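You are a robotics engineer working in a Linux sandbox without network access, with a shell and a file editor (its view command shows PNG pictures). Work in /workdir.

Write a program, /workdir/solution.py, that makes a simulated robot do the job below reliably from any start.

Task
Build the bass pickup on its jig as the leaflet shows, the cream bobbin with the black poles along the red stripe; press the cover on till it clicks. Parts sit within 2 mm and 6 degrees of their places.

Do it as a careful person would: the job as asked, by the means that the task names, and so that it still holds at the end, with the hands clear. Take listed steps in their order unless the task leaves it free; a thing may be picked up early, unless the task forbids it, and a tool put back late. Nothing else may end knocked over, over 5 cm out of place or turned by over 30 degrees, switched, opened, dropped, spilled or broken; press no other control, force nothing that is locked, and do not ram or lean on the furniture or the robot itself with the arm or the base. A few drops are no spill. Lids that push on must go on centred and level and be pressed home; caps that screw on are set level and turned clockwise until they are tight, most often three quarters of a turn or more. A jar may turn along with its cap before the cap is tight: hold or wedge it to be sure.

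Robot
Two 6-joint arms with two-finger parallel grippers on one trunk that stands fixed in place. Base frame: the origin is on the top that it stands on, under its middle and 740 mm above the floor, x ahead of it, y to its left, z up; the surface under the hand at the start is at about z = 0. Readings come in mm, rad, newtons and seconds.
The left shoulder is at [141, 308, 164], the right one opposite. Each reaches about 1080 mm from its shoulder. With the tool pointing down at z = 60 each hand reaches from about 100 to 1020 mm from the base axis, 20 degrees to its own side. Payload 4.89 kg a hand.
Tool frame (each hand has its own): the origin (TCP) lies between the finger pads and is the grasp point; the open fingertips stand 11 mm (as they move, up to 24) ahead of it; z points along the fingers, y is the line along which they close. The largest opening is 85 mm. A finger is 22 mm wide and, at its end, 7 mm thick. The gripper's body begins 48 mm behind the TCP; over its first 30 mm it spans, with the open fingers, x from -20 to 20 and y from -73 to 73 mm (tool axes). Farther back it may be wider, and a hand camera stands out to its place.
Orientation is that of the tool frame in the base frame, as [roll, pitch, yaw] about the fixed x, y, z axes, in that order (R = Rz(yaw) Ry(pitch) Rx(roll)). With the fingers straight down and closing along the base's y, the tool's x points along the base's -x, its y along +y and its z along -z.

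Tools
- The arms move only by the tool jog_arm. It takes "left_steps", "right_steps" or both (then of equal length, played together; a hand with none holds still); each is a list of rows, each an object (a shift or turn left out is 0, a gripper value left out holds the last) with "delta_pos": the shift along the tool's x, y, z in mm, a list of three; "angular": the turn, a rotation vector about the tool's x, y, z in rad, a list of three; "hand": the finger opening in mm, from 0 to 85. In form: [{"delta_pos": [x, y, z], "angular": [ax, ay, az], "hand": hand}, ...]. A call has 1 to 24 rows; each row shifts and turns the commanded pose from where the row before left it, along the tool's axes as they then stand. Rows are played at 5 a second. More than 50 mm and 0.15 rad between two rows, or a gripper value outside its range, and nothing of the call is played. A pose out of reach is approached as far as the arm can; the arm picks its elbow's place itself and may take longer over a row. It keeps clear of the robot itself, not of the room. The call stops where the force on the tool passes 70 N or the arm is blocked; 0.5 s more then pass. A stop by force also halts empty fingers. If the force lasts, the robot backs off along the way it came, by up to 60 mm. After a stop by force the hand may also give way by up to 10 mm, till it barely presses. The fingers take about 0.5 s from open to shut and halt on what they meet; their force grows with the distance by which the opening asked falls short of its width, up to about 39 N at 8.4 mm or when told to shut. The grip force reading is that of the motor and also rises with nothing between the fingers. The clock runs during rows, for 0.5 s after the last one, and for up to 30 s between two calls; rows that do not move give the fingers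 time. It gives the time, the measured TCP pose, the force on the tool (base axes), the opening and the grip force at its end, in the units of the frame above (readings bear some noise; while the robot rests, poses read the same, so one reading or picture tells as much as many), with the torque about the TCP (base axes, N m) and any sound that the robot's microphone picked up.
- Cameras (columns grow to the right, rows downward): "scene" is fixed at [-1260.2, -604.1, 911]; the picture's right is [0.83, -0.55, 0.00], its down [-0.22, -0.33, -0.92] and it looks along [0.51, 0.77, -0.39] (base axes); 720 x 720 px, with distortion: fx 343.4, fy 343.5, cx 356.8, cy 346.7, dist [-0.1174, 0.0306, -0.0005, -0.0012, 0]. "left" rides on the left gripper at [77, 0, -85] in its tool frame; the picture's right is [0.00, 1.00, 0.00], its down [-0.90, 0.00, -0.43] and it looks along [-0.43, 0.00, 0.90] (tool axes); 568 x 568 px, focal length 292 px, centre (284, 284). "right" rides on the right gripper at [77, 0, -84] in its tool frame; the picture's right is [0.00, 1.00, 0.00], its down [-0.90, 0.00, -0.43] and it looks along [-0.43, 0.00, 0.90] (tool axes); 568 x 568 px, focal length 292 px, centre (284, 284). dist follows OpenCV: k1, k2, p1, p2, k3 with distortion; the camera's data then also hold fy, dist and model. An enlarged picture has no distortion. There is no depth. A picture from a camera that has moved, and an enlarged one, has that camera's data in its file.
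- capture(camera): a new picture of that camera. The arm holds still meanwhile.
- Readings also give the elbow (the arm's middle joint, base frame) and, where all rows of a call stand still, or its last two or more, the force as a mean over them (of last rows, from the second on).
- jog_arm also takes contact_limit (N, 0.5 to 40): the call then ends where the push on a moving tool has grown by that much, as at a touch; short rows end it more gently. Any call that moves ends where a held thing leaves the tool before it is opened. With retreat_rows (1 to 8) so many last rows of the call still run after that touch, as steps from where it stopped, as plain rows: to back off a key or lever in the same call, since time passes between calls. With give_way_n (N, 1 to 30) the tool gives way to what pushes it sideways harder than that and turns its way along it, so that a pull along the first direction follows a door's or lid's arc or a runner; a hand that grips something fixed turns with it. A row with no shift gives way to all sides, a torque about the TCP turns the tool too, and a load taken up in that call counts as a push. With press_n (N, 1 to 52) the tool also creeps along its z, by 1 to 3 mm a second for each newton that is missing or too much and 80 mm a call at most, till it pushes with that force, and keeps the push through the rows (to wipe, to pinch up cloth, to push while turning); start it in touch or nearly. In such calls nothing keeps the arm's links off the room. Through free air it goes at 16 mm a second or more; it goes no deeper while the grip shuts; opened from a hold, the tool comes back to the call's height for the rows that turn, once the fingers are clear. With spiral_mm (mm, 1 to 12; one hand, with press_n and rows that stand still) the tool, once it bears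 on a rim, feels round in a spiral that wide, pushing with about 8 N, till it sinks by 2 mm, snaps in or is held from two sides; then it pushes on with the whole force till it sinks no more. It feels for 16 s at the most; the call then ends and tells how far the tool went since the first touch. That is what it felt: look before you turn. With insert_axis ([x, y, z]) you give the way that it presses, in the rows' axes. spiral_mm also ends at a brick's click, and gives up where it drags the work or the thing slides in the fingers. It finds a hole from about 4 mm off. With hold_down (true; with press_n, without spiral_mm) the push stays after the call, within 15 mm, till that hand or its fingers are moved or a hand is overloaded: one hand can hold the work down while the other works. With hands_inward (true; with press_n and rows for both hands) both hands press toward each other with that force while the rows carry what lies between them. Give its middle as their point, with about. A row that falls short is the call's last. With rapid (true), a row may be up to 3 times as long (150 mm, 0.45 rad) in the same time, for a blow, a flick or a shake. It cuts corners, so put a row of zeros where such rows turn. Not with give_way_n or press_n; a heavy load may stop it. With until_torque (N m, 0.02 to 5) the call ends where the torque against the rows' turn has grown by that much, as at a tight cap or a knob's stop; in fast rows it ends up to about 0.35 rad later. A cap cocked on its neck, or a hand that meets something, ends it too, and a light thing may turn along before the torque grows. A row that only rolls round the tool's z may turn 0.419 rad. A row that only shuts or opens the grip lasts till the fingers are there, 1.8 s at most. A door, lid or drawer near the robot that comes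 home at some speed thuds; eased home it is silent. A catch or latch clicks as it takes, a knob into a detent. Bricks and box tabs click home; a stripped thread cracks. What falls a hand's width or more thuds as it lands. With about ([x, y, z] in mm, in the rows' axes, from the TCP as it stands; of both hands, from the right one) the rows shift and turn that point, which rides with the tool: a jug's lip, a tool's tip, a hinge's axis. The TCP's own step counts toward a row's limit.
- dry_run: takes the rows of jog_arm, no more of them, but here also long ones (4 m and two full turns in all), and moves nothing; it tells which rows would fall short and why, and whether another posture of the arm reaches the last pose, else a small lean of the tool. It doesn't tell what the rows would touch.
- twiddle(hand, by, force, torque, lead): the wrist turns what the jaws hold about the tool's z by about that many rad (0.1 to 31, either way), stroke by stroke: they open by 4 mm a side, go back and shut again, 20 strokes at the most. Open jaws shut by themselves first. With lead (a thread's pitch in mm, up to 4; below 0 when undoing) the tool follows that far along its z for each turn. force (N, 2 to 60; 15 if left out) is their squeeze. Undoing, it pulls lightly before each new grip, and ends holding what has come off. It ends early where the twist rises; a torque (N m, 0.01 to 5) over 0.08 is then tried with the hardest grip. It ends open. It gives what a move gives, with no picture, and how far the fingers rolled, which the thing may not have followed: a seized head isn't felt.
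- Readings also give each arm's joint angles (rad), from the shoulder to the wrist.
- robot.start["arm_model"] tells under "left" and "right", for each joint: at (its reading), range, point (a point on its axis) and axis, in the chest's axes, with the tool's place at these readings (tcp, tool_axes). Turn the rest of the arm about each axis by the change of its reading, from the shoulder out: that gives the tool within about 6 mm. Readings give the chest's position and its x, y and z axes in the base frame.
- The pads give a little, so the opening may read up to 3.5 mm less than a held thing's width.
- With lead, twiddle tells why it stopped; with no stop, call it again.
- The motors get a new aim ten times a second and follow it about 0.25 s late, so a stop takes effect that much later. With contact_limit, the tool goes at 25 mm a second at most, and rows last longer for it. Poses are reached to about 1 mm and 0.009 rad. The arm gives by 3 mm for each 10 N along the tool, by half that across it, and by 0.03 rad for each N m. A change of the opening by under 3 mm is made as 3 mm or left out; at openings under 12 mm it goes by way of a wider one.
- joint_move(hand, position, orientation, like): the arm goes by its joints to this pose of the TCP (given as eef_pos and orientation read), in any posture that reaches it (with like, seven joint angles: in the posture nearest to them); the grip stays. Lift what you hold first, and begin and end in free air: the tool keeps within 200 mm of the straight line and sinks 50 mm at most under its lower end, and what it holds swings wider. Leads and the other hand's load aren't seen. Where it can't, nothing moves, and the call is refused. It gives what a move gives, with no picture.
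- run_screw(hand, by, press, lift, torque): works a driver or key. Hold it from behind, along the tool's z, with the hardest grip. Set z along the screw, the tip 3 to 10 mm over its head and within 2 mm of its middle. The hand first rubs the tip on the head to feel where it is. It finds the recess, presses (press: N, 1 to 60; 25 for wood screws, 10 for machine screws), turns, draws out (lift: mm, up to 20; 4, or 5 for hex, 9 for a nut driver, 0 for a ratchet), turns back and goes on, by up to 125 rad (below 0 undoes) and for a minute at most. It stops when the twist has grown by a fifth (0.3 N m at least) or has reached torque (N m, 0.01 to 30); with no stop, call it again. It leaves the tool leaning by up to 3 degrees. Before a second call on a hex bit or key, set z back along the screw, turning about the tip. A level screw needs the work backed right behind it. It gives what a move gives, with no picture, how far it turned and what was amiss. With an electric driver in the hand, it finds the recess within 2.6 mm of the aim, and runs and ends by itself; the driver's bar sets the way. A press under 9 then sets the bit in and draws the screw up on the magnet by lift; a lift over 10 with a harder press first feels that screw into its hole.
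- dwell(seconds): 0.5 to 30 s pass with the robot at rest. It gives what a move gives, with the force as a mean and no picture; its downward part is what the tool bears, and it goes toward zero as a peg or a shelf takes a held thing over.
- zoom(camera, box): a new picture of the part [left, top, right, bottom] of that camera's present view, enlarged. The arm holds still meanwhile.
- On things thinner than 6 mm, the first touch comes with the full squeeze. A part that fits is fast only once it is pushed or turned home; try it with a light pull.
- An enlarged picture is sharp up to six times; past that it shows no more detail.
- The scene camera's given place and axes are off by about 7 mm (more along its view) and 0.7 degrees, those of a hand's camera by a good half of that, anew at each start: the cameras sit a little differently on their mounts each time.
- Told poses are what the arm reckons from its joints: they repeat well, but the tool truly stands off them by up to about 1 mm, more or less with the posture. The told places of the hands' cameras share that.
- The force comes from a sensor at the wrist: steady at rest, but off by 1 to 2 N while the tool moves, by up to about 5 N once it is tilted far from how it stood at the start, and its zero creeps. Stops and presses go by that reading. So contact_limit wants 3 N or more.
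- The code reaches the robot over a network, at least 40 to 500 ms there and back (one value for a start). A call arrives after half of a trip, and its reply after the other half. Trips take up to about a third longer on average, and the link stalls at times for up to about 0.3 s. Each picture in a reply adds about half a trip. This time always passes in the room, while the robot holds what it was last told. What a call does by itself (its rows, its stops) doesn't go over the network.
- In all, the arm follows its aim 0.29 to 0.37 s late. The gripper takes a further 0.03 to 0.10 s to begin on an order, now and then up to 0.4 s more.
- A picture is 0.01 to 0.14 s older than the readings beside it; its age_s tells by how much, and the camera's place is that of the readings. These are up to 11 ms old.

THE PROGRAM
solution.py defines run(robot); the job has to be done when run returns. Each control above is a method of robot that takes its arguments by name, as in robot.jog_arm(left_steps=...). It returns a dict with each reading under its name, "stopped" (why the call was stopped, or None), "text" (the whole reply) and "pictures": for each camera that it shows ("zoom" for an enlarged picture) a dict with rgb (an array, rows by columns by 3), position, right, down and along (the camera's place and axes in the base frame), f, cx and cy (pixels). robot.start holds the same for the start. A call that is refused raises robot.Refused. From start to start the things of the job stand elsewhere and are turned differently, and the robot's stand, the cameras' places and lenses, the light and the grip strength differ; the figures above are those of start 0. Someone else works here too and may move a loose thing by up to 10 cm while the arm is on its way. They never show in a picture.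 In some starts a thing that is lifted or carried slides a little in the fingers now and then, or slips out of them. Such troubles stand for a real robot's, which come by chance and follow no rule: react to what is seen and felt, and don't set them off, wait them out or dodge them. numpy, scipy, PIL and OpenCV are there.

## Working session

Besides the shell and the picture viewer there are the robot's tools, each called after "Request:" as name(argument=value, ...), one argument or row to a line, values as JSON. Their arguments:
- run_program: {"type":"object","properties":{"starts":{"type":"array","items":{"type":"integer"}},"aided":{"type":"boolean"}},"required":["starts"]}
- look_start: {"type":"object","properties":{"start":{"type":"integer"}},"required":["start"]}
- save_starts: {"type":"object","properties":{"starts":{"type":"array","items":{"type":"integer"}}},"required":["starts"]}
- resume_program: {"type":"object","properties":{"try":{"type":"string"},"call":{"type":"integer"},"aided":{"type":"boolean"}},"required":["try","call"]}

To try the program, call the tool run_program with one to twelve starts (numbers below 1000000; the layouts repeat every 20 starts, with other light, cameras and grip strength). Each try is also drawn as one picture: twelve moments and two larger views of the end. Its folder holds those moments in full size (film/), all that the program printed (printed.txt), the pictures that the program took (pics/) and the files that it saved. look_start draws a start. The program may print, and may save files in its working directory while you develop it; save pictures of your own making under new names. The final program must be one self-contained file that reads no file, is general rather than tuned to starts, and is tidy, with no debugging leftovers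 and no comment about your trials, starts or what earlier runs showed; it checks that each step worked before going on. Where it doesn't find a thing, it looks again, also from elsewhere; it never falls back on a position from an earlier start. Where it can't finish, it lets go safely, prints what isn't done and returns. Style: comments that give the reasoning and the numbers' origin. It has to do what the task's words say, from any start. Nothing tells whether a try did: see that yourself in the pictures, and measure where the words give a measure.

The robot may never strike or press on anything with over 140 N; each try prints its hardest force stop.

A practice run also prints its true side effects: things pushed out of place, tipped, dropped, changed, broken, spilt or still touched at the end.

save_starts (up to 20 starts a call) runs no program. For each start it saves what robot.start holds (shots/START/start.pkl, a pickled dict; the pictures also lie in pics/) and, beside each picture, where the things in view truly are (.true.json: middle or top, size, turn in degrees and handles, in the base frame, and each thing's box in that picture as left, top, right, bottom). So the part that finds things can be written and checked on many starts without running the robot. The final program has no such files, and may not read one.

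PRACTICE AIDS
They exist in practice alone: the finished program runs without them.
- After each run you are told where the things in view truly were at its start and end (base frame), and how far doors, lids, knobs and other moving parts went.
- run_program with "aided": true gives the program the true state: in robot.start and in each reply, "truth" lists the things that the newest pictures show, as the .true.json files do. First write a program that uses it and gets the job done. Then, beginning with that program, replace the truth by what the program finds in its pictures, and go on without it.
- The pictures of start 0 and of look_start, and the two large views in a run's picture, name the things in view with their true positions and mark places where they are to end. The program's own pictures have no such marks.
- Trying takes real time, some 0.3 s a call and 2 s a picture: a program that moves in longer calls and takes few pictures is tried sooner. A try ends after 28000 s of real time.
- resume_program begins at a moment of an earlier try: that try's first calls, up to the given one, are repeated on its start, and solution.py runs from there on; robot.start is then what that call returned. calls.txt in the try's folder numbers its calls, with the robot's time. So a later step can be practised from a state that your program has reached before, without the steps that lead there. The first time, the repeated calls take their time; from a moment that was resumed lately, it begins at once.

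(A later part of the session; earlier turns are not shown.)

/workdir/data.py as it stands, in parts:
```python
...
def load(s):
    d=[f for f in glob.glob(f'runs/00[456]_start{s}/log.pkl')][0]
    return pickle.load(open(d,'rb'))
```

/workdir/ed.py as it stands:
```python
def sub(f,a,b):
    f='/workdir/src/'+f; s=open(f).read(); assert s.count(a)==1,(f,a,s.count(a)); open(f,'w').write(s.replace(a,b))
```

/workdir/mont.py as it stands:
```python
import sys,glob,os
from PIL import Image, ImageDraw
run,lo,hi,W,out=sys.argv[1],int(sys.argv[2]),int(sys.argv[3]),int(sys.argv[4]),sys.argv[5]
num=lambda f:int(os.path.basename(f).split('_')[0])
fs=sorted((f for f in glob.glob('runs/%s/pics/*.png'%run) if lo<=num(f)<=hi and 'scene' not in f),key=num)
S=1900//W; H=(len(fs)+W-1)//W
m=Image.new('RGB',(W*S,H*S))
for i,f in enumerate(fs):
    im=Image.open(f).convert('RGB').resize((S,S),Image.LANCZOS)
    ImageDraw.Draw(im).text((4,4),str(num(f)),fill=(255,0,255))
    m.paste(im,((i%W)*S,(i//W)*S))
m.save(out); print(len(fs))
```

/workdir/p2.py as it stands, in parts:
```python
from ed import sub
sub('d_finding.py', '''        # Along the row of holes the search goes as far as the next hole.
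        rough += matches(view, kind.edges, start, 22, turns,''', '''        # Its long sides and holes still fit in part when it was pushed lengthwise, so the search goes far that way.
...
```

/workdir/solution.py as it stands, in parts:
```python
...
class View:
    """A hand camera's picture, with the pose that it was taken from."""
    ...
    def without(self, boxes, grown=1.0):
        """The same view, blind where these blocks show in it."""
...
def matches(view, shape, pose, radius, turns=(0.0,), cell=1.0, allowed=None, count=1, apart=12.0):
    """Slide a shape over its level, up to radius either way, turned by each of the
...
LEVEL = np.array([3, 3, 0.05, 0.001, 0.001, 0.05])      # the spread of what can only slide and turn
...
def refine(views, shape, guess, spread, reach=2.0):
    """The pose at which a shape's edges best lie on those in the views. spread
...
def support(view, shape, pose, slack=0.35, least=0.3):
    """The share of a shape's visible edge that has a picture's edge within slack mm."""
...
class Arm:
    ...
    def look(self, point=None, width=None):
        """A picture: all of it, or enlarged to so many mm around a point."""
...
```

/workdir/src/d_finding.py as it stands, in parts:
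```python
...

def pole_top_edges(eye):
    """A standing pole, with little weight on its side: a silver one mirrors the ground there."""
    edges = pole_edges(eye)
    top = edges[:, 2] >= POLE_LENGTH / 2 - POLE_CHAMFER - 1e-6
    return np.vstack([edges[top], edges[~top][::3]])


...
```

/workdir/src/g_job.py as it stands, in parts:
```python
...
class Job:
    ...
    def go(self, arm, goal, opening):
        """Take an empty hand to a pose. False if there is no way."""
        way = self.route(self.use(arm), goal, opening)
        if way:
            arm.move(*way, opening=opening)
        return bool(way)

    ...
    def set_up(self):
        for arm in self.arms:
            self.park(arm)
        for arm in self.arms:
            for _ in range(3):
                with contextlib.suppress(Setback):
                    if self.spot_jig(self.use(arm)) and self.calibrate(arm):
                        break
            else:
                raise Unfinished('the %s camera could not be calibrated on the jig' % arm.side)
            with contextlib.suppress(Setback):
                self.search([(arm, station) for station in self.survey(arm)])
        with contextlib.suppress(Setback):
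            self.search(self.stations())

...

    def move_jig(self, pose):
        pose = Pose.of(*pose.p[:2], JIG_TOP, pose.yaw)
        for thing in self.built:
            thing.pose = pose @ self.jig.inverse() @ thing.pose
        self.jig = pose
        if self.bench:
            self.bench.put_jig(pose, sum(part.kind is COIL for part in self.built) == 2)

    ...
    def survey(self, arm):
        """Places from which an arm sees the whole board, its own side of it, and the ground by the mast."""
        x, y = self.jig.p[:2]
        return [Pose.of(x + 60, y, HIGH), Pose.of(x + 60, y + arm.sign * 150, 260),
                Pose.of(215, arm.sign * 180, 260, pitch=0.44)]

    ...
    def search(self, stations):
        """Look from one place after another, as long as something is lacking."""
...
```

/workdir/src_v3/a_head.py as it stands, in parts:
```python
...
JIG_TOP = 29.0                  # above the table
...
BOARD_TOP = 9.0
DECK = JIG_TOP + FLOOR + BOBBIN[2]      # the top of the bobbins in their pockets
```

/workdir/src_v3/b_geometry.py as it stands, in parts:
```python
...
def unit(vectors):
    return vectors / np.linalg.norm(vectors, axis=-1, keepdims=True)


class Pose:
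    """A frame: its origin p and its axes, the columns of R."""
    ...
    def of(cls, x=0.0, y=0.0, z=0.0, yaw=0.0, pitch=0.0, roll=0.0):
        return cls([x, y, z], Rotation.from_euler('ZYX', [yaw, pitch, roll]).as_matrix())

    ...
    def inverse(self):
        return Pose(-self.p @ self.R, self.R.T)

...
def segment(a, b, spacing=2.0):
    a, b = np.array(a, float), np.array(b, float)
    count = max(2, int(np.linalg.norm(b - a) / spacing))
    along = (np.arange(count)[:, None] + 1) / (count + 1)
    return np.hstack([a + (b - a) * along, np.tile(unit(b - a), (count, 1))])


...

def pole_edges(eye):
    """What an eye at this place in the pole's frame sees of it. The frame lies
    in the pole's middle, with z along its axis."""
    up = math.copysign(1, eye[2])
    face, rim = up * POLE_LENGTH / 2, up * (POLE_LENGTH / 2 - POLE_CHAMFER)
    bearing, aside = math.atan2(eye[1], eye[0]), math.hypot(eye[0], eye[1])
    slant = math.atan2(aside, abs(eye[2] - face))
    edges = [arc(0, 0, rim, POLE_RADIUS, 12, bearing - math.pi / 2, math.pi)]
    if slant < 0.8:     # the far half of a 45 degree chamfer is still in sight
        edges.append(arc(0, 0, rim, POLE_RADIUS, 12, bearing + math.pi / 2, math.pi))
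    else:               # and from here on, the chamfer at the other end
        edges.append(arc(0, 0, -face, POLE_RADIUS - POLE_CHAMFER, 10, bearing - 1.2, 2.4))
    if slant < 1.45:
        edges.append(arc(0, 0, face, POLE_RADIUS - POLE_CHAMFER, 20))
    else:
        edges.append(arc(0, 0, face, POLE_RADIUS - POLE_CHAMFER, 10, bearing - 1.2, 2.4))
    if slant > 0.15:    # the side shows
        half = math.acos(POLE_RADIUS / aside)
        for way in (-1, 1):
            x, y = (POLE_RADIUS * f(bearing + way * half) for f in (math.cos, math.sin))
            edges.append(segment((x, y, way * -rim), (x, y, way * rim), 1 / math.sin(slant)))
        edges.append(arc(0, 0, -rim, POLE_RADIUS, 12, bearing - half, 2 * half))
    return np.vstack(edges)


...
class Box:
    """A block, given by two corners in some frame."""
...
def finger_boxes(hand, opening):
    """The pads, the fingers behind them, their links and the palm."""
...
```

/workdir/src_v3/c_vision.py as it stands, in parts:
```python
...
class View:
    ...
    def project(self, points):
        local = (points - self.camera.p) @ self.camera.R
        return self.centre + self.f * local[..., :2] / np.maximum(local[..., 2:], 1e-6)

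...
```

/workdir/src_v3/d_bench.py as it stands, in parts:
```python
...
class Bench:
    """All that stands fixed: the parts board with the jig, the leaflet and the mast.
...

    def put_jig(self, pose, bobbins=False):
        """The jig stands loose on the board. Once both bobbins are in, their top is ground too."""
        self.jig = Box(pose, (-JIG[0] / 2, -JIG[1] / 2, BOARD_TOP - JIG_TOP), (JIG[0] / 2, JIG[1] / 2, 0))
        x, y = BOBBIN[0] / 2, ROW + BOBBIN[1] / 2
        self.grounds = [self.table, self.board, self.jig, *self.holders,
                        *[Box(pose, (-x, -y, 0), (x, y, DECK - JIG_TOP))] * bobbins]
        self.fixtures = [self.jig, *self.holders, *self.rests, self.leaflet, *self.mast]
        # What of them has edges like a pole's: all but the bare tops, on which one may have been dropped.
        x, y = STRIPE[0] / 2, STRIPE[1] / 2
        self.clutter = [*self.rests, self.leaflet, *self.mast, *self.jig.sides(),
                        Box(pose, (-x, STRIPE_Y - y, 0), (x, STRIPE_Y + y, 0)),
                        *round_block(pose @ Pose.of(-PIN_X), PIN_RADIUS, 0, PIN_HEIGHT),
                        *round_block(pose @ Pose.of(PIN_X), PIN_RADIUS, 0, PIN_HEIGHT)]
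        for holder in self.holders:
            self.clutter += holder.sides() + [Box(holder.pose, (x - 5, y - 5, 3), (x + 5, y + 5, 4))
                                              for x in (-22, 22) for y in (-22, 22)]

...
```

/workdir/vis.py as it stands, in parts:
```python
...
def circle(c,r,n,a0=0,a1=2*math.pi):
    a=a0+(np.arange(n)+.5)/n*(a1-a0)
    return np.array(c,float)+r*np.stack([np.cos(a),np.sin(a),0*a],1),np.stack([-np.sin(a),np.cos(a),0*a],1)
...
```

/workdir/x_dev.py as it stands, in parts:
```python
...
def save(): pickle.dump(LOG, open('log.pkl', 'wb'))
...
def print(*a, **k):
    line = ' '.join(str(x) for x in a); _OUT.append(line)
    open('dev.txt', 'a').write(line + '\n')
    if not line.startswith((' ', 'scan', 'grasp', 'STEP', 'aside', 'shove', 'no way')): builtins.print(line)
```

View /workdir/m1.png

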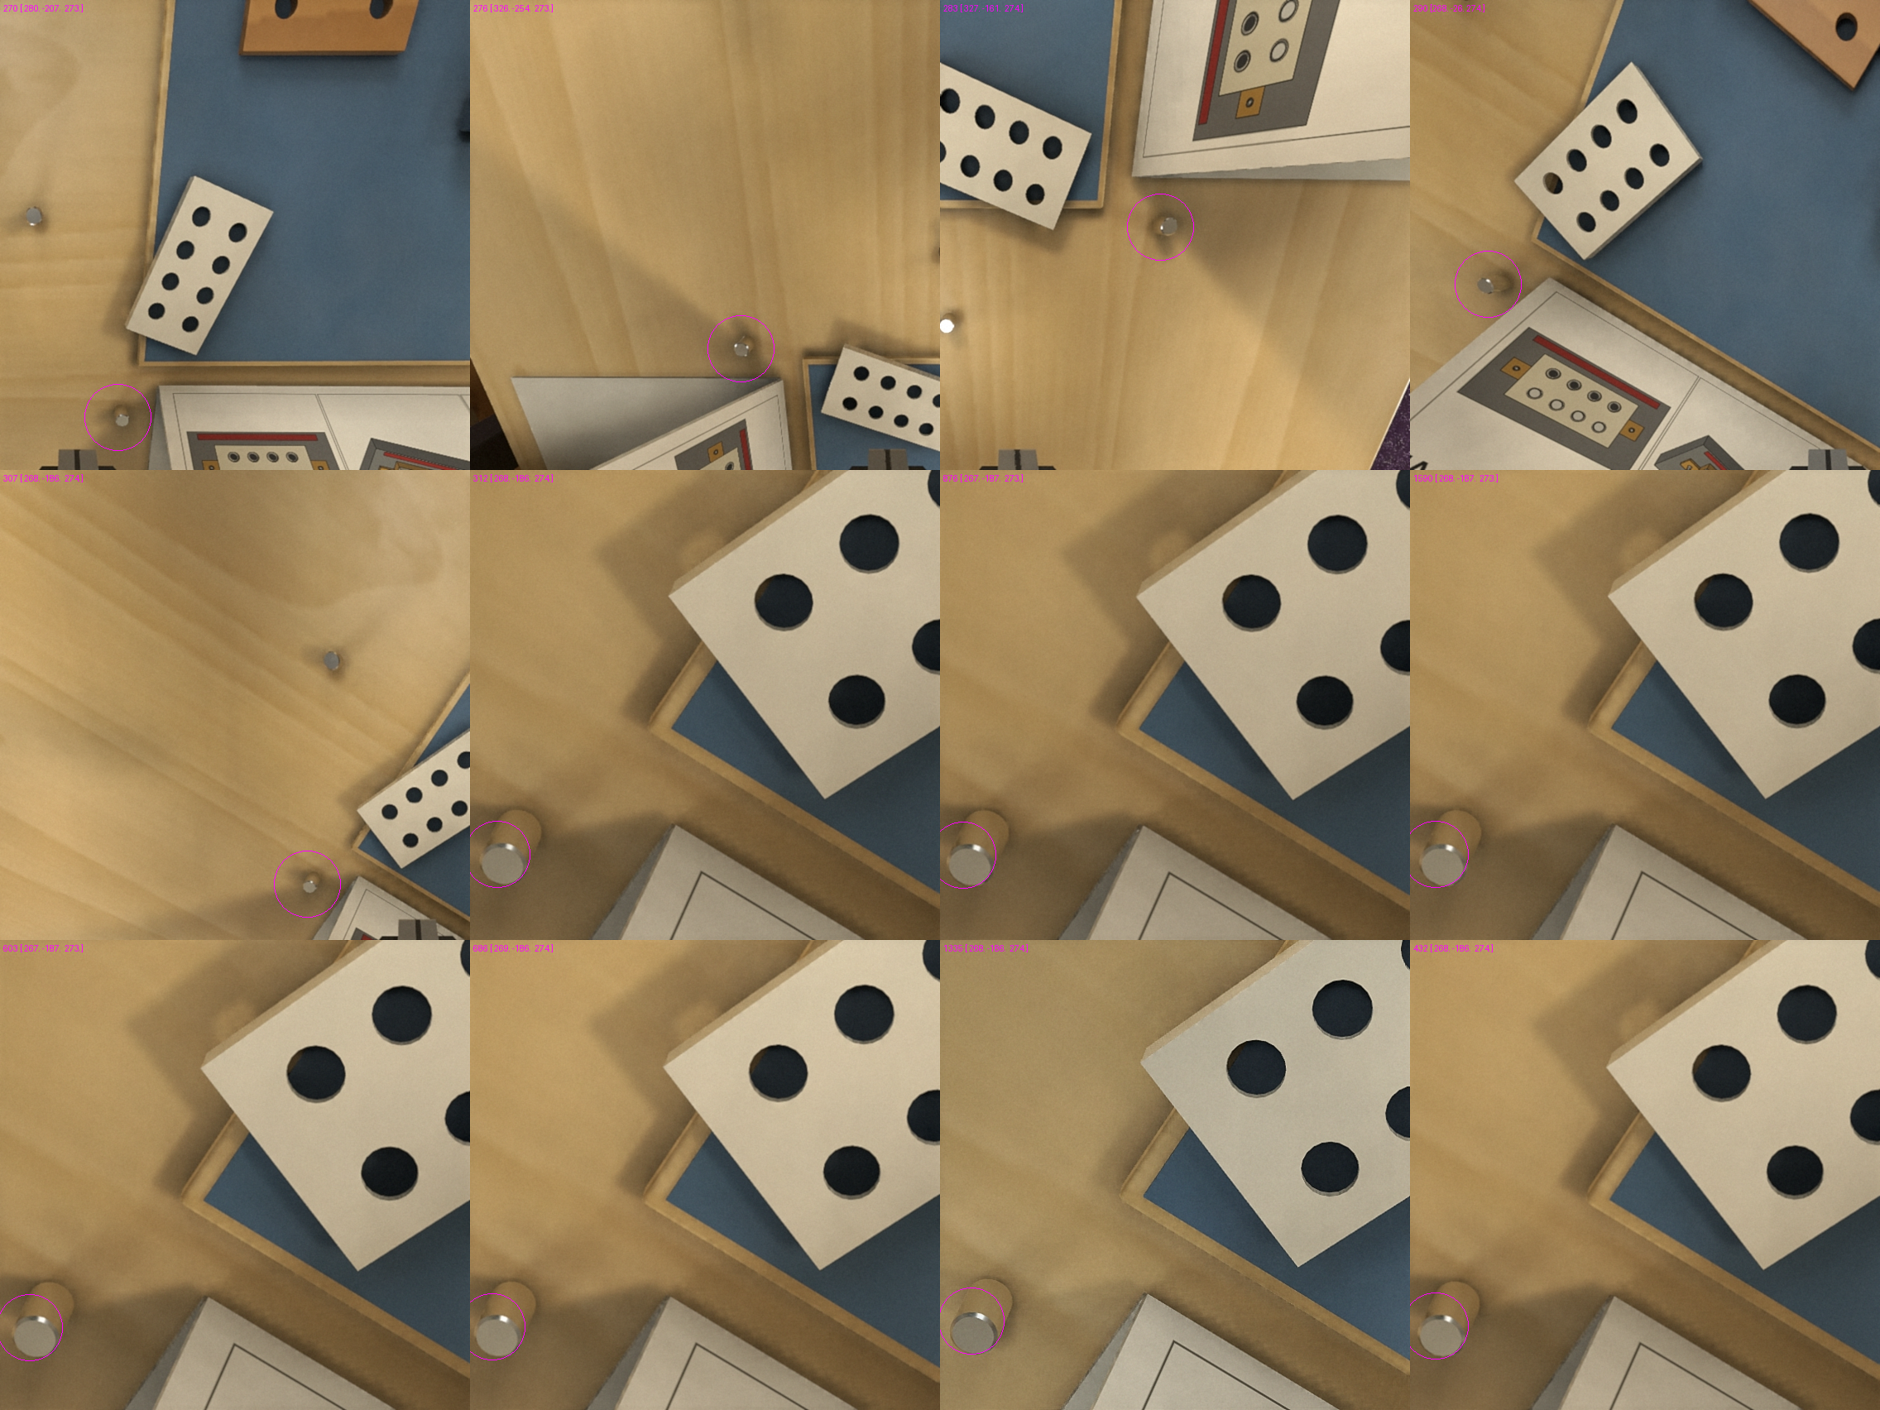

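```bash
cd /workdir; python3 - <<'EOF'
import json,glob,numpy as np
for s in range(20):
    L=J=None
    for f in glob.glob('/workdir/shots/%d/pics/*.true.json'%s):
        j=json.load(open(f)); T=j['things'] if isinstance(j,dict) else j
        for t in T:
            if t['name']=='leaflet' and abs(t['centre'][1])<400: L=t
            if t['name']=='pickup jig': J=t
    if L and J: print(s,np.array(L['centre'])-J['centre'],L['yaw'],L['size'],J['centre'],J['yaw'])
EOF
grep -n "leaflet\|LEAFLET" src/*.py; python3 mont.py 041_start500 6 90 6 m2.png
```

```text
0 [288.  -5. 110.] -91.0 [420.0, 193.0, 265.0] [205.0, 70.0, 23.0] -90.0
1 [308. -11. 110.] -91.0 [420.0, 193.0, 265.0] [255.0, 20.0, 23.0] -90.0
2 [295.   4. 110.] -90.0 [420.0, 193.0, 265.0] [255.0, 20.0, 23.0] -90.0
4 [305.   7. 110.] -88.0 [420.0, 193.0, 265.0] [205.0, -30.0, 23.0] -90.0
5 [309. -98. 110.] -91.0 [420.0, 193.0, 265.0] [305.0, 70.0, 23.0] -90.0
6 [305.  -6. 110.] -89.0 [420.0, 193.0, 265.0] [305.0, -30.0, 23.0] -90.0
7 [298.  28. 110.] -90.0 [420.0, 193.0, 265.0] [305.0, 20.0, 23.0] -90.0
8 [296. -58. 110.] -89.0 [420.0, 193.0, 265.0] [305.0, 70.0, 23.0] -90.0
9 [304.  -9. 110.] -91.0 [420.0, 193.0, 265.0] [305.0, 70.0, 23.0] -90.0
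10 [309.  27. 110.] -88.0 [420.0, 193.0, 265.0] [255.0, 70.0, 23.0] -90.0
11 [300.   0. 110.] -90.0 [420.0, 193.0, 265.0] [205.0, 20.0, 23.0] -90.0
12 [300.   0. 110.] -90.0 [420.0, 193.0, 265.0] [255.0, -30.0, 23.0] -90.0
15 [303.  -9. 110.] -91.0 [420.0, 193.0, 265.0] [305.0, 70.0, 23.0] -90.0
17 [308.   0. 110.] -92.0 [420.0, 193.0, 265.0] [255.0, 20.0, 23.0] -90.0
18 [300.   0. 110.] -90.0 [420.0, 193.0, 265.0] [255.0, 20.0, 23.0] -90.0
19 [298.  -9. 110.] -89.0 [420.0, 193.0, 265.0] [305.0, 20.0, 23.0] -90.0
src/a_head.py:1:"""Build a bass pickup on its jig, in the leaflet's order.
src/d_bench.py:6:    """All that stands fixed: the parts board with the jig, the leaflet and the mast.
src/d_bench.py:11:    LEAFLET_FOOT = 188.0        # it leans away from there, 265 high over 193
src/d_bench.py:25:        slope = self.frame @ Pose.of(y=self.LEAFLET_FOOT, roll=math.atan2(265, 193))
src/d_bench.py:26:        self.leaflet = Box(slope, (-245, 0, -150), (245, 330, 0))
src/d_bench.py:37:        self.fixtures = [self.jig, *self.holders, *self.rests, self.leaflet, *self.mast]
src/d_bench.py:40:        self.clutter = [*self.rests, self.leaflet, *self.mast, *self.jig.sides(),
src/g_job.py:5:HIGH = 390.0        # a hand at this height clears the leaflet (265) and all else on the table
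src/g_job.py:170:        for score, pose in flat_candidates(wide.without(boxes_of(known) + [self.bench.leaflet]), kind):
src/g_job.py:474:        """The held part's pose on its seat. Of the two ways round, bobbins lie as in the leaflet, with
35
```

View /workdir/m2.png

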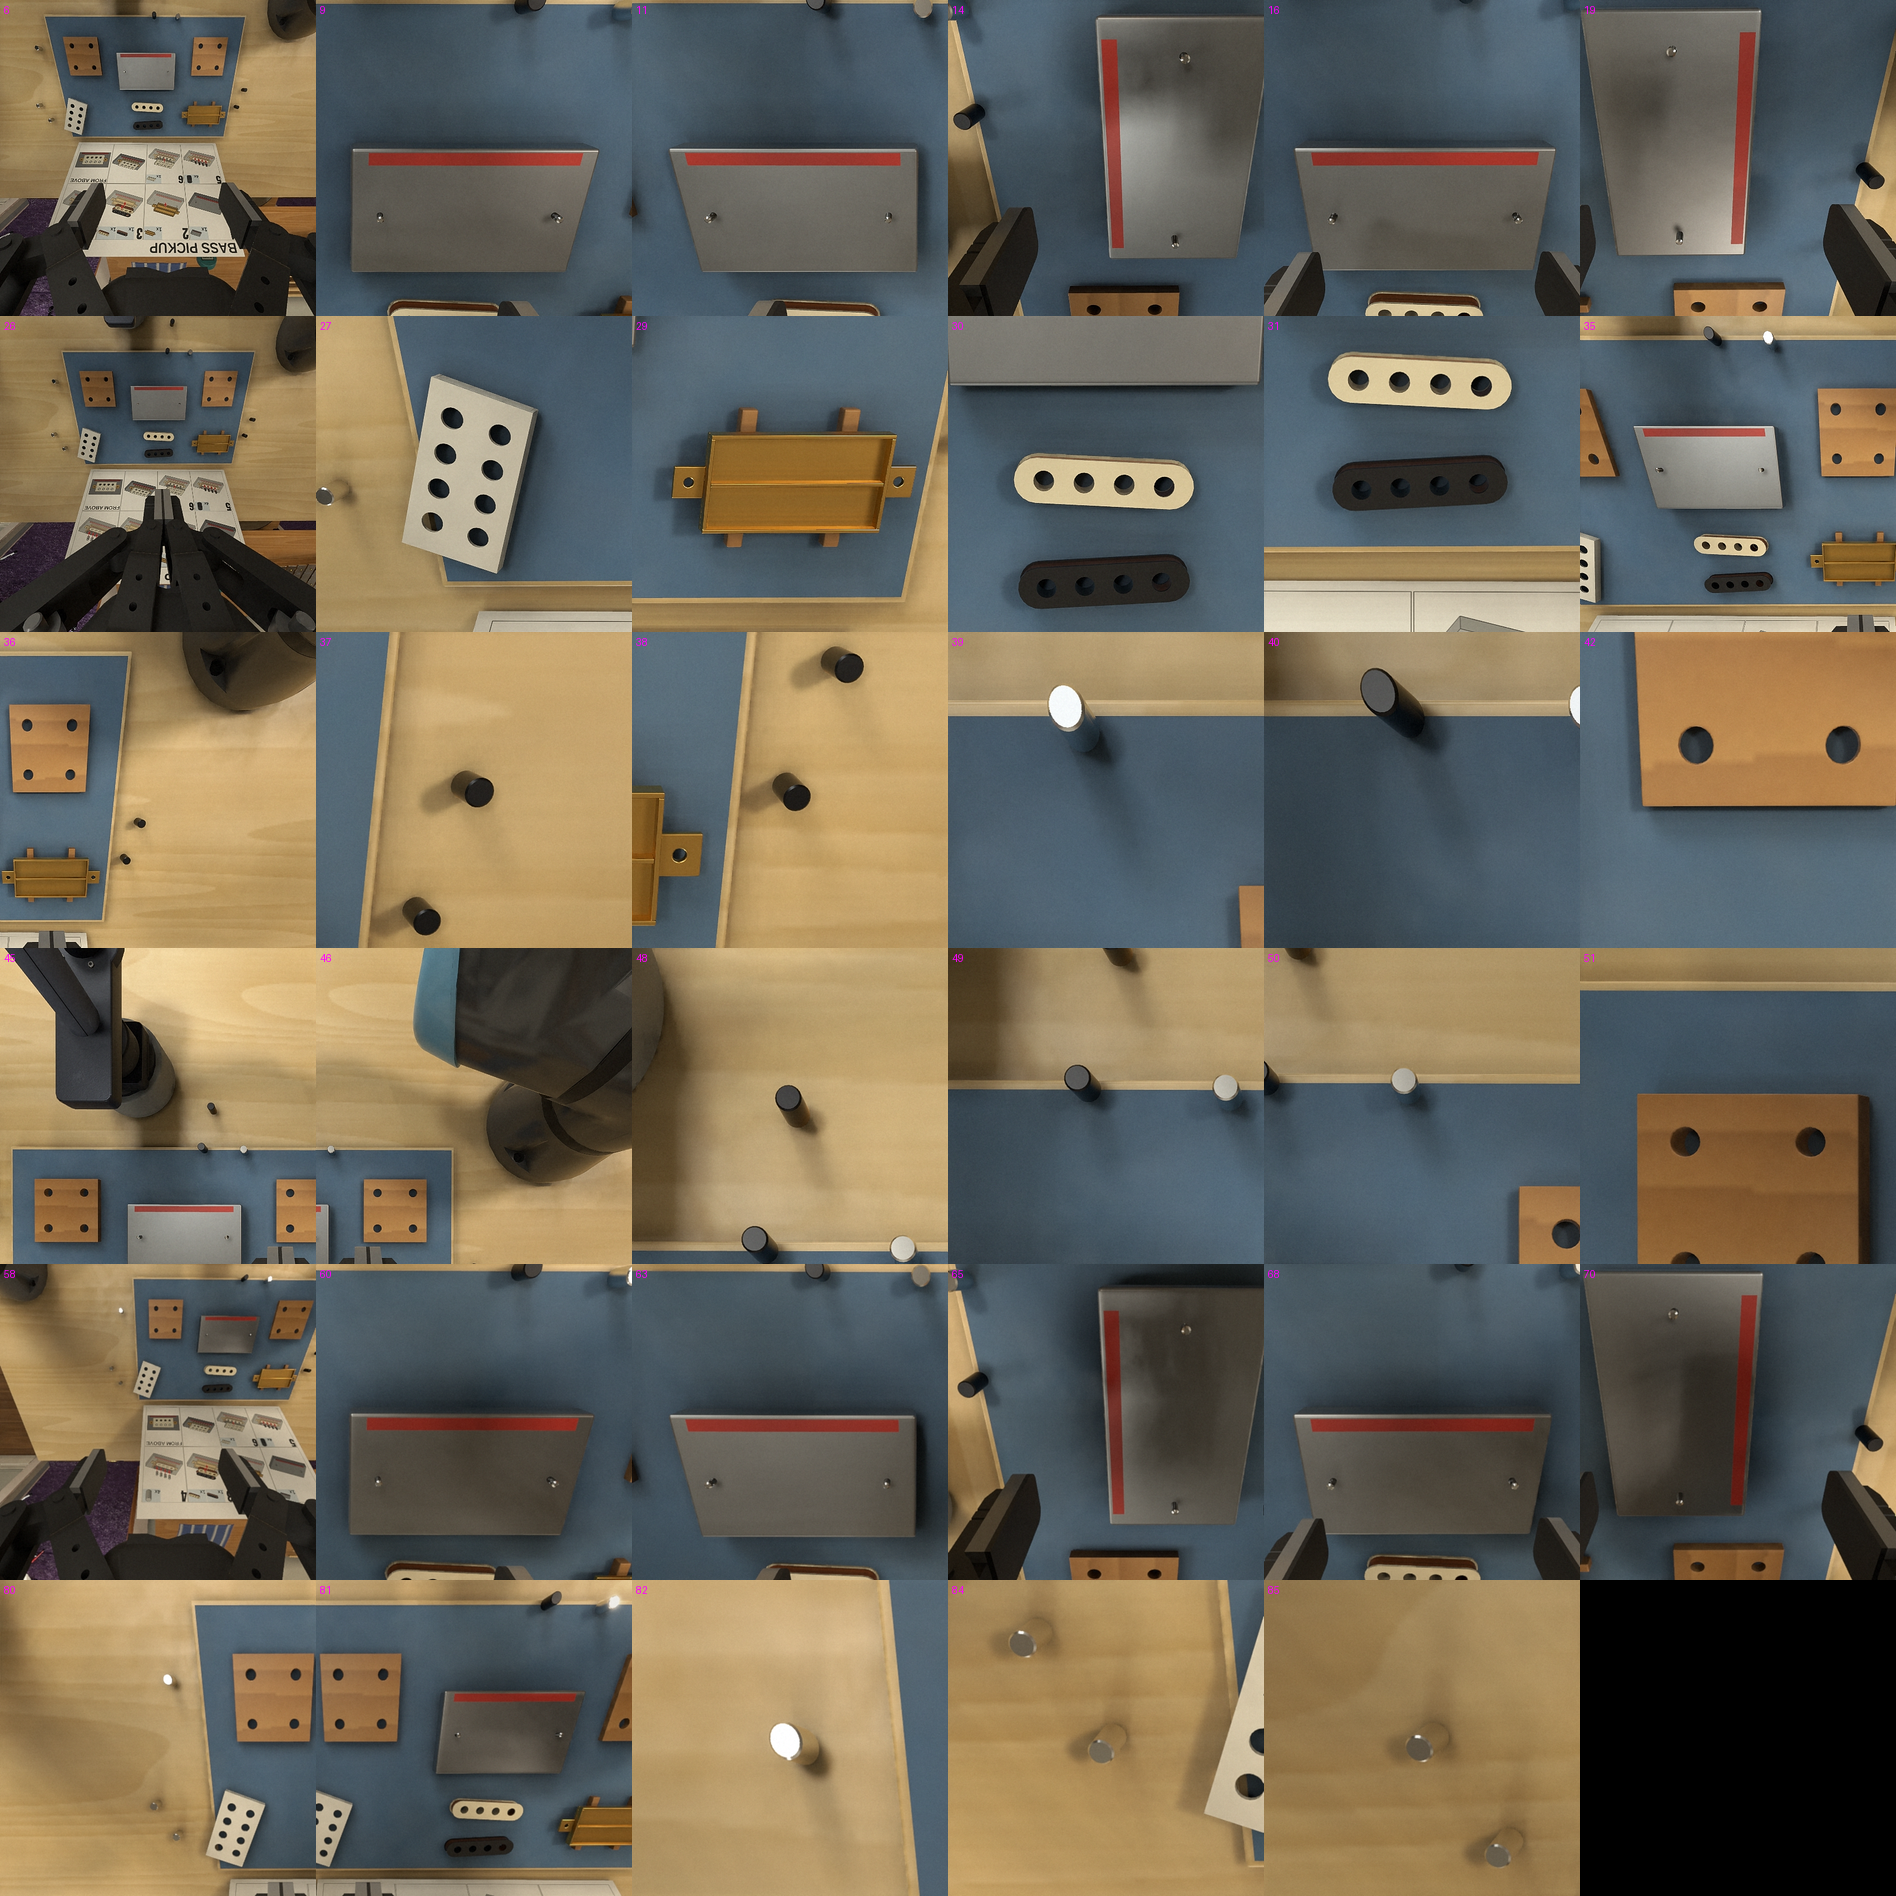

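```bash
cd /workdir; cp solution.py final_v4.py; cp -r src src_v4; cat > p3.py <<'EOF'
from ed import sub
sub('a_head.py', '''DECK = JIG_TOP''', '''LEAFLET = (420.0, 193.0, 265.0)         # it leans away from its foot, along which x runs
DECK = JIG_TOP''')
sub('b_geometry.py', '''def pole_edges(eye):''', '''def leaflet_edges():
    """Its foot and the lowest 80 mm of its two ends, with as many points on the ends as on the foot."""
    x, (y, z) = LEAFLET[0] / 2, 80 * unit(np.array(LEAFLET[1:]))
    return np.vstack([segment((-x, y, z), (-x, 0, 0), 3), segment((-x, 0, 0), (x, 0, 0), 8),
                      segment((x, 0, 0), (x, y, z), 3)])


def pole_edges(eye):''')
sub('d_bench.py', '''    LEAFLET_FOOT = 188.0        # it leans away from there, 265 high over 193
''', '')
sub('d_bench.py', '''        slope = self.frame @ Pose.of(y=self.LEAFLET_FOOT, roll=math.atan2(265, 193))
        self.leaflet = Box(slope, (-245, 0, -150), (245, 330, 0))
''', '''        self.put_leaflet(self.frame @ Pose.of(y=y1 + 15), 100)     # somewhere behind the board, until it is seen
''')
sub('d_bench.py', '''    def put_jig(self, pose, bobbins=False):''', '''    def put_leaflet(self, foot, margin):
        """The leaflet with all that is behind it, 4 mm nearer than it seems and wider by the margin either way."""
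        x, depth, height = LEAFLET[0] / 2 + margin, *LEAFLET[1:]
        slope = foot @ Pose.of(y=-4, roll=math.atan2(height, depth))
        self.leaflet = Box(slope, (-x, 0, -150), (x, math.hypot(height, depth), 0))

    def put_jig(self, pose, bobbins=False):''')
sub('d_finding.py', '''def pole_top_edges(eye):''', '''def find_leaflet(view, bench):
    """The pose of the leaflet's foot, which runs along the back of the board, or None."""
    edges, back = leaflet_edges(), bench.BOARD[1][1]

    def behind(places):     # the board's own edge would fit the foot as well
        return (bench.frame.inverse() @ places)[..., 1] > back + 8

    # Its ends rise, and so look different from place to place; each match only goes a short way.
    rough = [matches(view, edges, bench.frame @ Pose.of(x, back + 30), 24, np.arange(-4, 5) * 0.015,
                     cell=2.0, allowed=behind)[0] for x in range(-160, 161, 20)]
    pose = refine([view], edges, max(rough, key=lambda found: found[0])[1], LEVEL, reach=3.0)
    print('   leaflet', six(bench.frame.inverse() @ pose), support(view, edges, pose))  #dev
    return pose if support(view, edges, pose) > 0.7 else None


def pole_top_edges(eye):''')
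sub('g_job.py', '''            with contextlib.suppress(Setback):
                self.search([(arm, station) for station in self.survey(arm)])
''', '''            with contextlib.suppress(Setback):
                self.spot_leaflet(arm)
                self.search([(arm, station) for station in self.survey(arm)])
''')
sub('g_job.py', '''    def move_jig(self, pose):''', '''    def spot_leaflet(self, arm):
        """Knowing where it ends lets a part that was put beside it be seen and taken."""
        if self.go(arm, self.survey(arm)[0], 0):
            foot = find_leaflet(arm.look(), self.bench)
            if foot:
                self.bench.put_leaflet(foot, 4)
                self.move_jig(self.jig)

    def move_jig(self, pose):''')
EOF
python3 p3.py && ./final.sh && python3 lint.py; cat > t79.py <<'EOF'
import pickle,glob,numpy as np,cv2,time,json
import solution as S
from multiprocessing import Pool
from scipy.spatial.transform import Rotation
np.set_printoptions(precision=2,suppress=True,linewidth=170)
def one(d):
    try: L=pickle.load(open(d+'log.pkl','rb'))
    except Exception: return
    if L[-1]['tag']!='info': return
    cal=L[-1]['cal']
    for p in L[:-1]:
        if p['tag']=='scan' and p['f']<400 and p['eef'][2]>380 and p['hand'] in cal:
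            c=cal[p['hand']]; q=dict(p); q['rgb']=cv2.imdecode(p['rgb'],1); v=S.View(q,c['correction']); v.hand=v.told@S.Pose(*c['mount']).inverse()
            v=v.without(S.finger_boxes(v.hand,p['opening'])); b=S.Bench(S.Pose(*c['jig']))
            T=[t for t in (p['truth'] or []) if t['name']=='leaflet' and abs(t['centre'][1])<400]
            t=time.time(); f=S.find_leaflet(v,b); t=time.time()-t
            if f is None: return d,None,T and T[0]['centre']
            return d,S.support(v,S.leaflet_edges(),f),((f@[0,96.5,0])[:2]-T[0]['centre'][:2],np.degrees(f.yaw)-T[0]['yaw']) if T else None,(b.frame.inverse()@f.p)[:2],t
if __name__=='__main__':
    with Pool() as P:
        for o in P.map(one,sorted(glob.glob('runs/02[0-8]*/'))):
            if o: print(*[round(x,2) if isinstance(x,float) else x for x in o])
EOF
time python3 t79.py
```

```text
1872 solution.py
unused def run
undefined set()
runs/020_start40/ 0.86 (array([2.77, 7.39]), np.float64(0.5150251195623383)) [ -3.53 192.82] 0.77
runs/020_start41/ None [563.0, 9.0, 133.0]
runs/020_start42/ 0.76 (array([1.03, 5.32]), np.float64(-0.3094226186139082)) [-11.83 199.16] 0.74
runs/020_start44/ 0.74 (array([1.6 , 5.86]), np.float64(-0.002281713560265075)) [-10.5 209.8] 0.72
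runs/020_start50/ 0.9 (array([2.31, 2.76]), np.float64(-0.6530087258260409)) [-29.12 215.48] 0.71
runs/020_start51/ None [505.0, 20.0, 133.0]
runs/021_start45/ 0.81 (array([0.88, 4.45]), np.float64(0.11678105083507262)) [ 92.12 214.11] 0.72
runs/021_start47/ None [603.0, 48.0, 133.0]
runs/021_start48/ 0.88 (array([4.8 , 5.03]), np.float64(0.321516705566836)) [ 56.28 203.38] 0.73
runs/021_start49/ 0.93 (array([4.06, 3.87]), np.float64(0.26582980856477434)) [  1.11 213.34] 0.87
runs/021_start53/ 0.85 (array([2.12, 5.86]), np.float64(0.30170726957558713)) [ -0.49 214.6 ] 0.76
runs/021_start54/ 0.78 (array([1.03, 6.8 ]), np.float64(0.1411063017192049)) [ 21.31 206.91] 0.7
runs/023_start49/ 0.8 (array([0.16, 6.2 ]), np.float64(0.2288299391347124)) [  0.19 209.09] 0.68
runs/023_start55/ 0.7 (array([-0.57,  4.59]), np.float64(0.39752674804002197)) [  1.99 206.46] 0.7
runs/023_start56/ 0.73 (array([1.21, 8.17]), np.float64(0.18274656465881378)) [-17.75 210.66] 0.72
runs/023_start57/ 0.81 (array([1.85, 9.96]), np.float64(0.3847509347574487)) [-10.4  213.23] 0.71
runs/023_start58/ None [555.0, 20.0, 133.0]
runs/023_start59/ 0.81 (array([1.38, 4.69]), np.float64(0.004100996741101426)) [  4.21 202.67] 0.71
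runs/024_start60/ 0.73 (array([0.21, 8.98]), np.float64(0.4901860602587078)) [ -3.21 191.28] 0.74
runs/024_start61/ 0.7 (array([-1.31,  5.84]), np.float64(0.181829883342445)) [  2.48 210.89] 0.71
runs/024_start62/ 0.72 (array([1.18, 5.48]), np.float64(-0.3636184061068519)) [-11.43 198.66] 0.68
runs/024_start63/ 0.87 (array([2.71, 3.21]), np.float64(0.0848621030469161)) [-11.16 210.7 ] 0.7
runs/024_start64/ 0.86 (array([3.46, 5.27]), np.float64(0.053416030946905835)) [ -7.87 213.2 ] 0.73
runs/024_start65/ 0.86 (array([2.72, 2.65]), np.float64(-0.015264027124999302)) [ 93.96 215.91] 0.76
runs/024_start66/ 0.74 (array([0.  , 6.62]), np.float64(-0.1946399508182992)) [  1.43 208.72] 0.74
runs/024_start67/ None [603.0, 48.0, 133.0]
runs/024_start68/ 0.81 (array([2.91, 6.93]), np.float64(0.5312766925161156)) [ 54.81 201.2 ] 0.72
runs/024_start69/ 0.71 (array([1.01, 8.91]), np.float64(0.17311150705603495)) [ -0.58 207.92] 0.7
runs/024_start70/ None [564.0, 97.0, 133.0]
runs/024_start71/ 0.78 (array([0.64, 6.66]), np.float64(0.029432997111740633)) [ -7.3  203.13] 0.69
runs/026_start15/ 0.73 (array([0.88, 6.13]), np.float64(0.3681380795850657)) [  1.5  206.82] 0.71
runs/026_start3/ None [508.0, 79.0, 133.0]
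runs/027_start72/ 0.8 (array([1.44, 4.82]), np.float64(-0.0068041483749112786)) [ -6.73 204.83] 0.71
runs/027_start73/ 0.87 (array([4.53, 4.15]), np.float64(0.1293578256694019)) [ -0.77 214.84] 0.72
runs/027_start74/ 0.7 (array([-1.11,  4.91]), np.float64(0.20428999745384147)) [ 20.85 205.14] 0.72
runs/027_start75/ None [608.0, 61.0, 133.0]
runs/027_start76/ None [561.0, 33.0, 133.0]
runs/027_start77/ None [563.0, 20.0, 133.0]
runs/027_start78/ 0.83 (array([0.64, 6.53]), np.float64(0.13549452329120015)) [ -6.1  205.26] 0.71
runs/027_start79/ 0.74 (array([-0.63,  5.71]), np.float64(8.068805553307357e-05)) [  4.39 201.7 ] 0.75
runs/027_start83/ 0.71 (array([-0.02,  7.46]), np.float64(0.05717471553317921)) [-14.43 206.62] 0.8
runs/027_start90/ None [564.0, 97.0, 133.0]
runs/027_start91/ None [505.0, 20.0, 133.0]
runs/027_start92/ 0.86 (array([3.16, 6.72]), np.float64(0.18588143007829672)) [ -4.48 206.61] 0.74
runs/028_start100/ 0.9 (array([2.87, 2.36]), np.float64(-0.43038040579099857)) [ -0.19 193.55] 0.7
runs/028_start101/ None [563.0, 9.0, 133.0]
runs/028_start102/ 0.78 (array([-0.12,  7.46]), np.float64(-0.454767786883977)) [-11.72 199.27] 0.69
runs/028_start104/ 0.83 (array([3.45, 3.37]), np.float64(-0.038968337927528296)) [ -7.71 212.81] 0.77
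runs/028_start105/ 0.9 (array([2.3 , 2.07]), np.float64(0.04143128812475538)) [ 92.3  214.24] 0.74
runs/028_start106/ 0.79 (array([1.74, 7.11]), np.float64(-0.048333729267895365)) [  1.18 209.68] 0.73
runs/028_start107/ 0.84 (array([3.04, 8.16]), np.float64(-0.2324633871837989)) [-36.35 203.78] 0.72
runs/028_start108/ 0.86 (array([1.36, 2.74]), np.float64(0.06094205855849566)) [ 54.51 200.68] 0.69
real	0m27.147s
user	0m39.018s
sys	0m3.069s
```

```bash
cd /workdir; cat > t80.py <<'EOF'
from t79 import *
from PIL import Image
ims=[]
for d in ('runs/020_start41/','runs/023_start57/','runs/021_start45/'):
    L=pickle.load(open(d+'log.pkl','rb')); cal=L[-1]['cal']
    for p in L[:-1]:
        if p['tag']=='scan' and p['f']<400 and p['eef'][2]>380:
            c=cal[p['hand']]; q=dict(p); q['rgb']=cv2.imdecode(p['rgb'],1); v=S.View(q,c['correction']); print({k:p[k] for k in p if k not in('rgb','truth')})
            T=[t for t in p['truth'] if t['name']=='leaflet' and abs(t['centre'][1])<400][0]
            f=S.Pose.of(*T['centre'][:2],0,np.radians(T['yaw']))@S.Pose.of(y=-96.5)
            im=cv2.resize(q['rgb'],None,fx=4,fy=4,interpolation=cv2.INTER_CUBIC)
            px=(v.project(f@S.leaflet_edges()[:,:3])+0.5)*4-0.5
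            for x,y in px: cv2.circle(im,(int(round(x)),int(round(y))),1,(255,0,255),-1)
            x0,y0=(px.min(0)-40).astype(int); ims.append(im[y0:y0+300,x0:x0+1350]); break
Image.fromarray(np.vstack(ims)).save('m1.png')
EOF
python3 t80.py
```

```text
{'position': array([237.2,  19.4, 473.9]), 'right': array([0., 1., 0.]), 'down': array([ 0.9 , -0.  ,  0.43]), 'along': array([ 0.43,  0.  , -0.9 ]), 'f': 291.7, 'cx': 284.0, 'cy': 284.0, 'age_s': 0.103, 'hand': 'left', 'eef': [314.3, 20.8, 388.8], 'ori': [3.14, 0.0, -3.142], 'opening': 0.0, 'tag': 'scan', 'call': 21}
{'position': array([238.4,  21.9, 475.1]), 'right': array([-0.,  1.,  0.]), 'down': array([ 0.9 , -0.  ,  0.43]), 'along': array([ 0.43,  0.  , -0.9 ]), 'f': 291.7, 'cx': 284.0, 'cy': 284.0, 'age_s': 0.078, 'hand': 'left', 'eef': [315.3, 21.1, 390.0], 'ori': [3.138, 0.0, -3.14], 'opening': 0.0, 'tag': 'scan', 'call': 21}
{'position': array([286.9,  69.9, 474.8]), 'right': array([-0.,  1., -0.]), 'down': array([0.9 , 0.  , 0.43]), 'along': array([ 0.43,  0.  , -0.9 ]), 'f': 291.7, 'cx': 284.0, 'cy': 284.0, 'age_s': 0.094, 'hand': 'left', 'eef': [364.7, 69.9, 389.8], 'ori': [-3.141, 0.002, -3.138], 'opening': 0.0, 'tag': 'scan', 'call': 21}
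```

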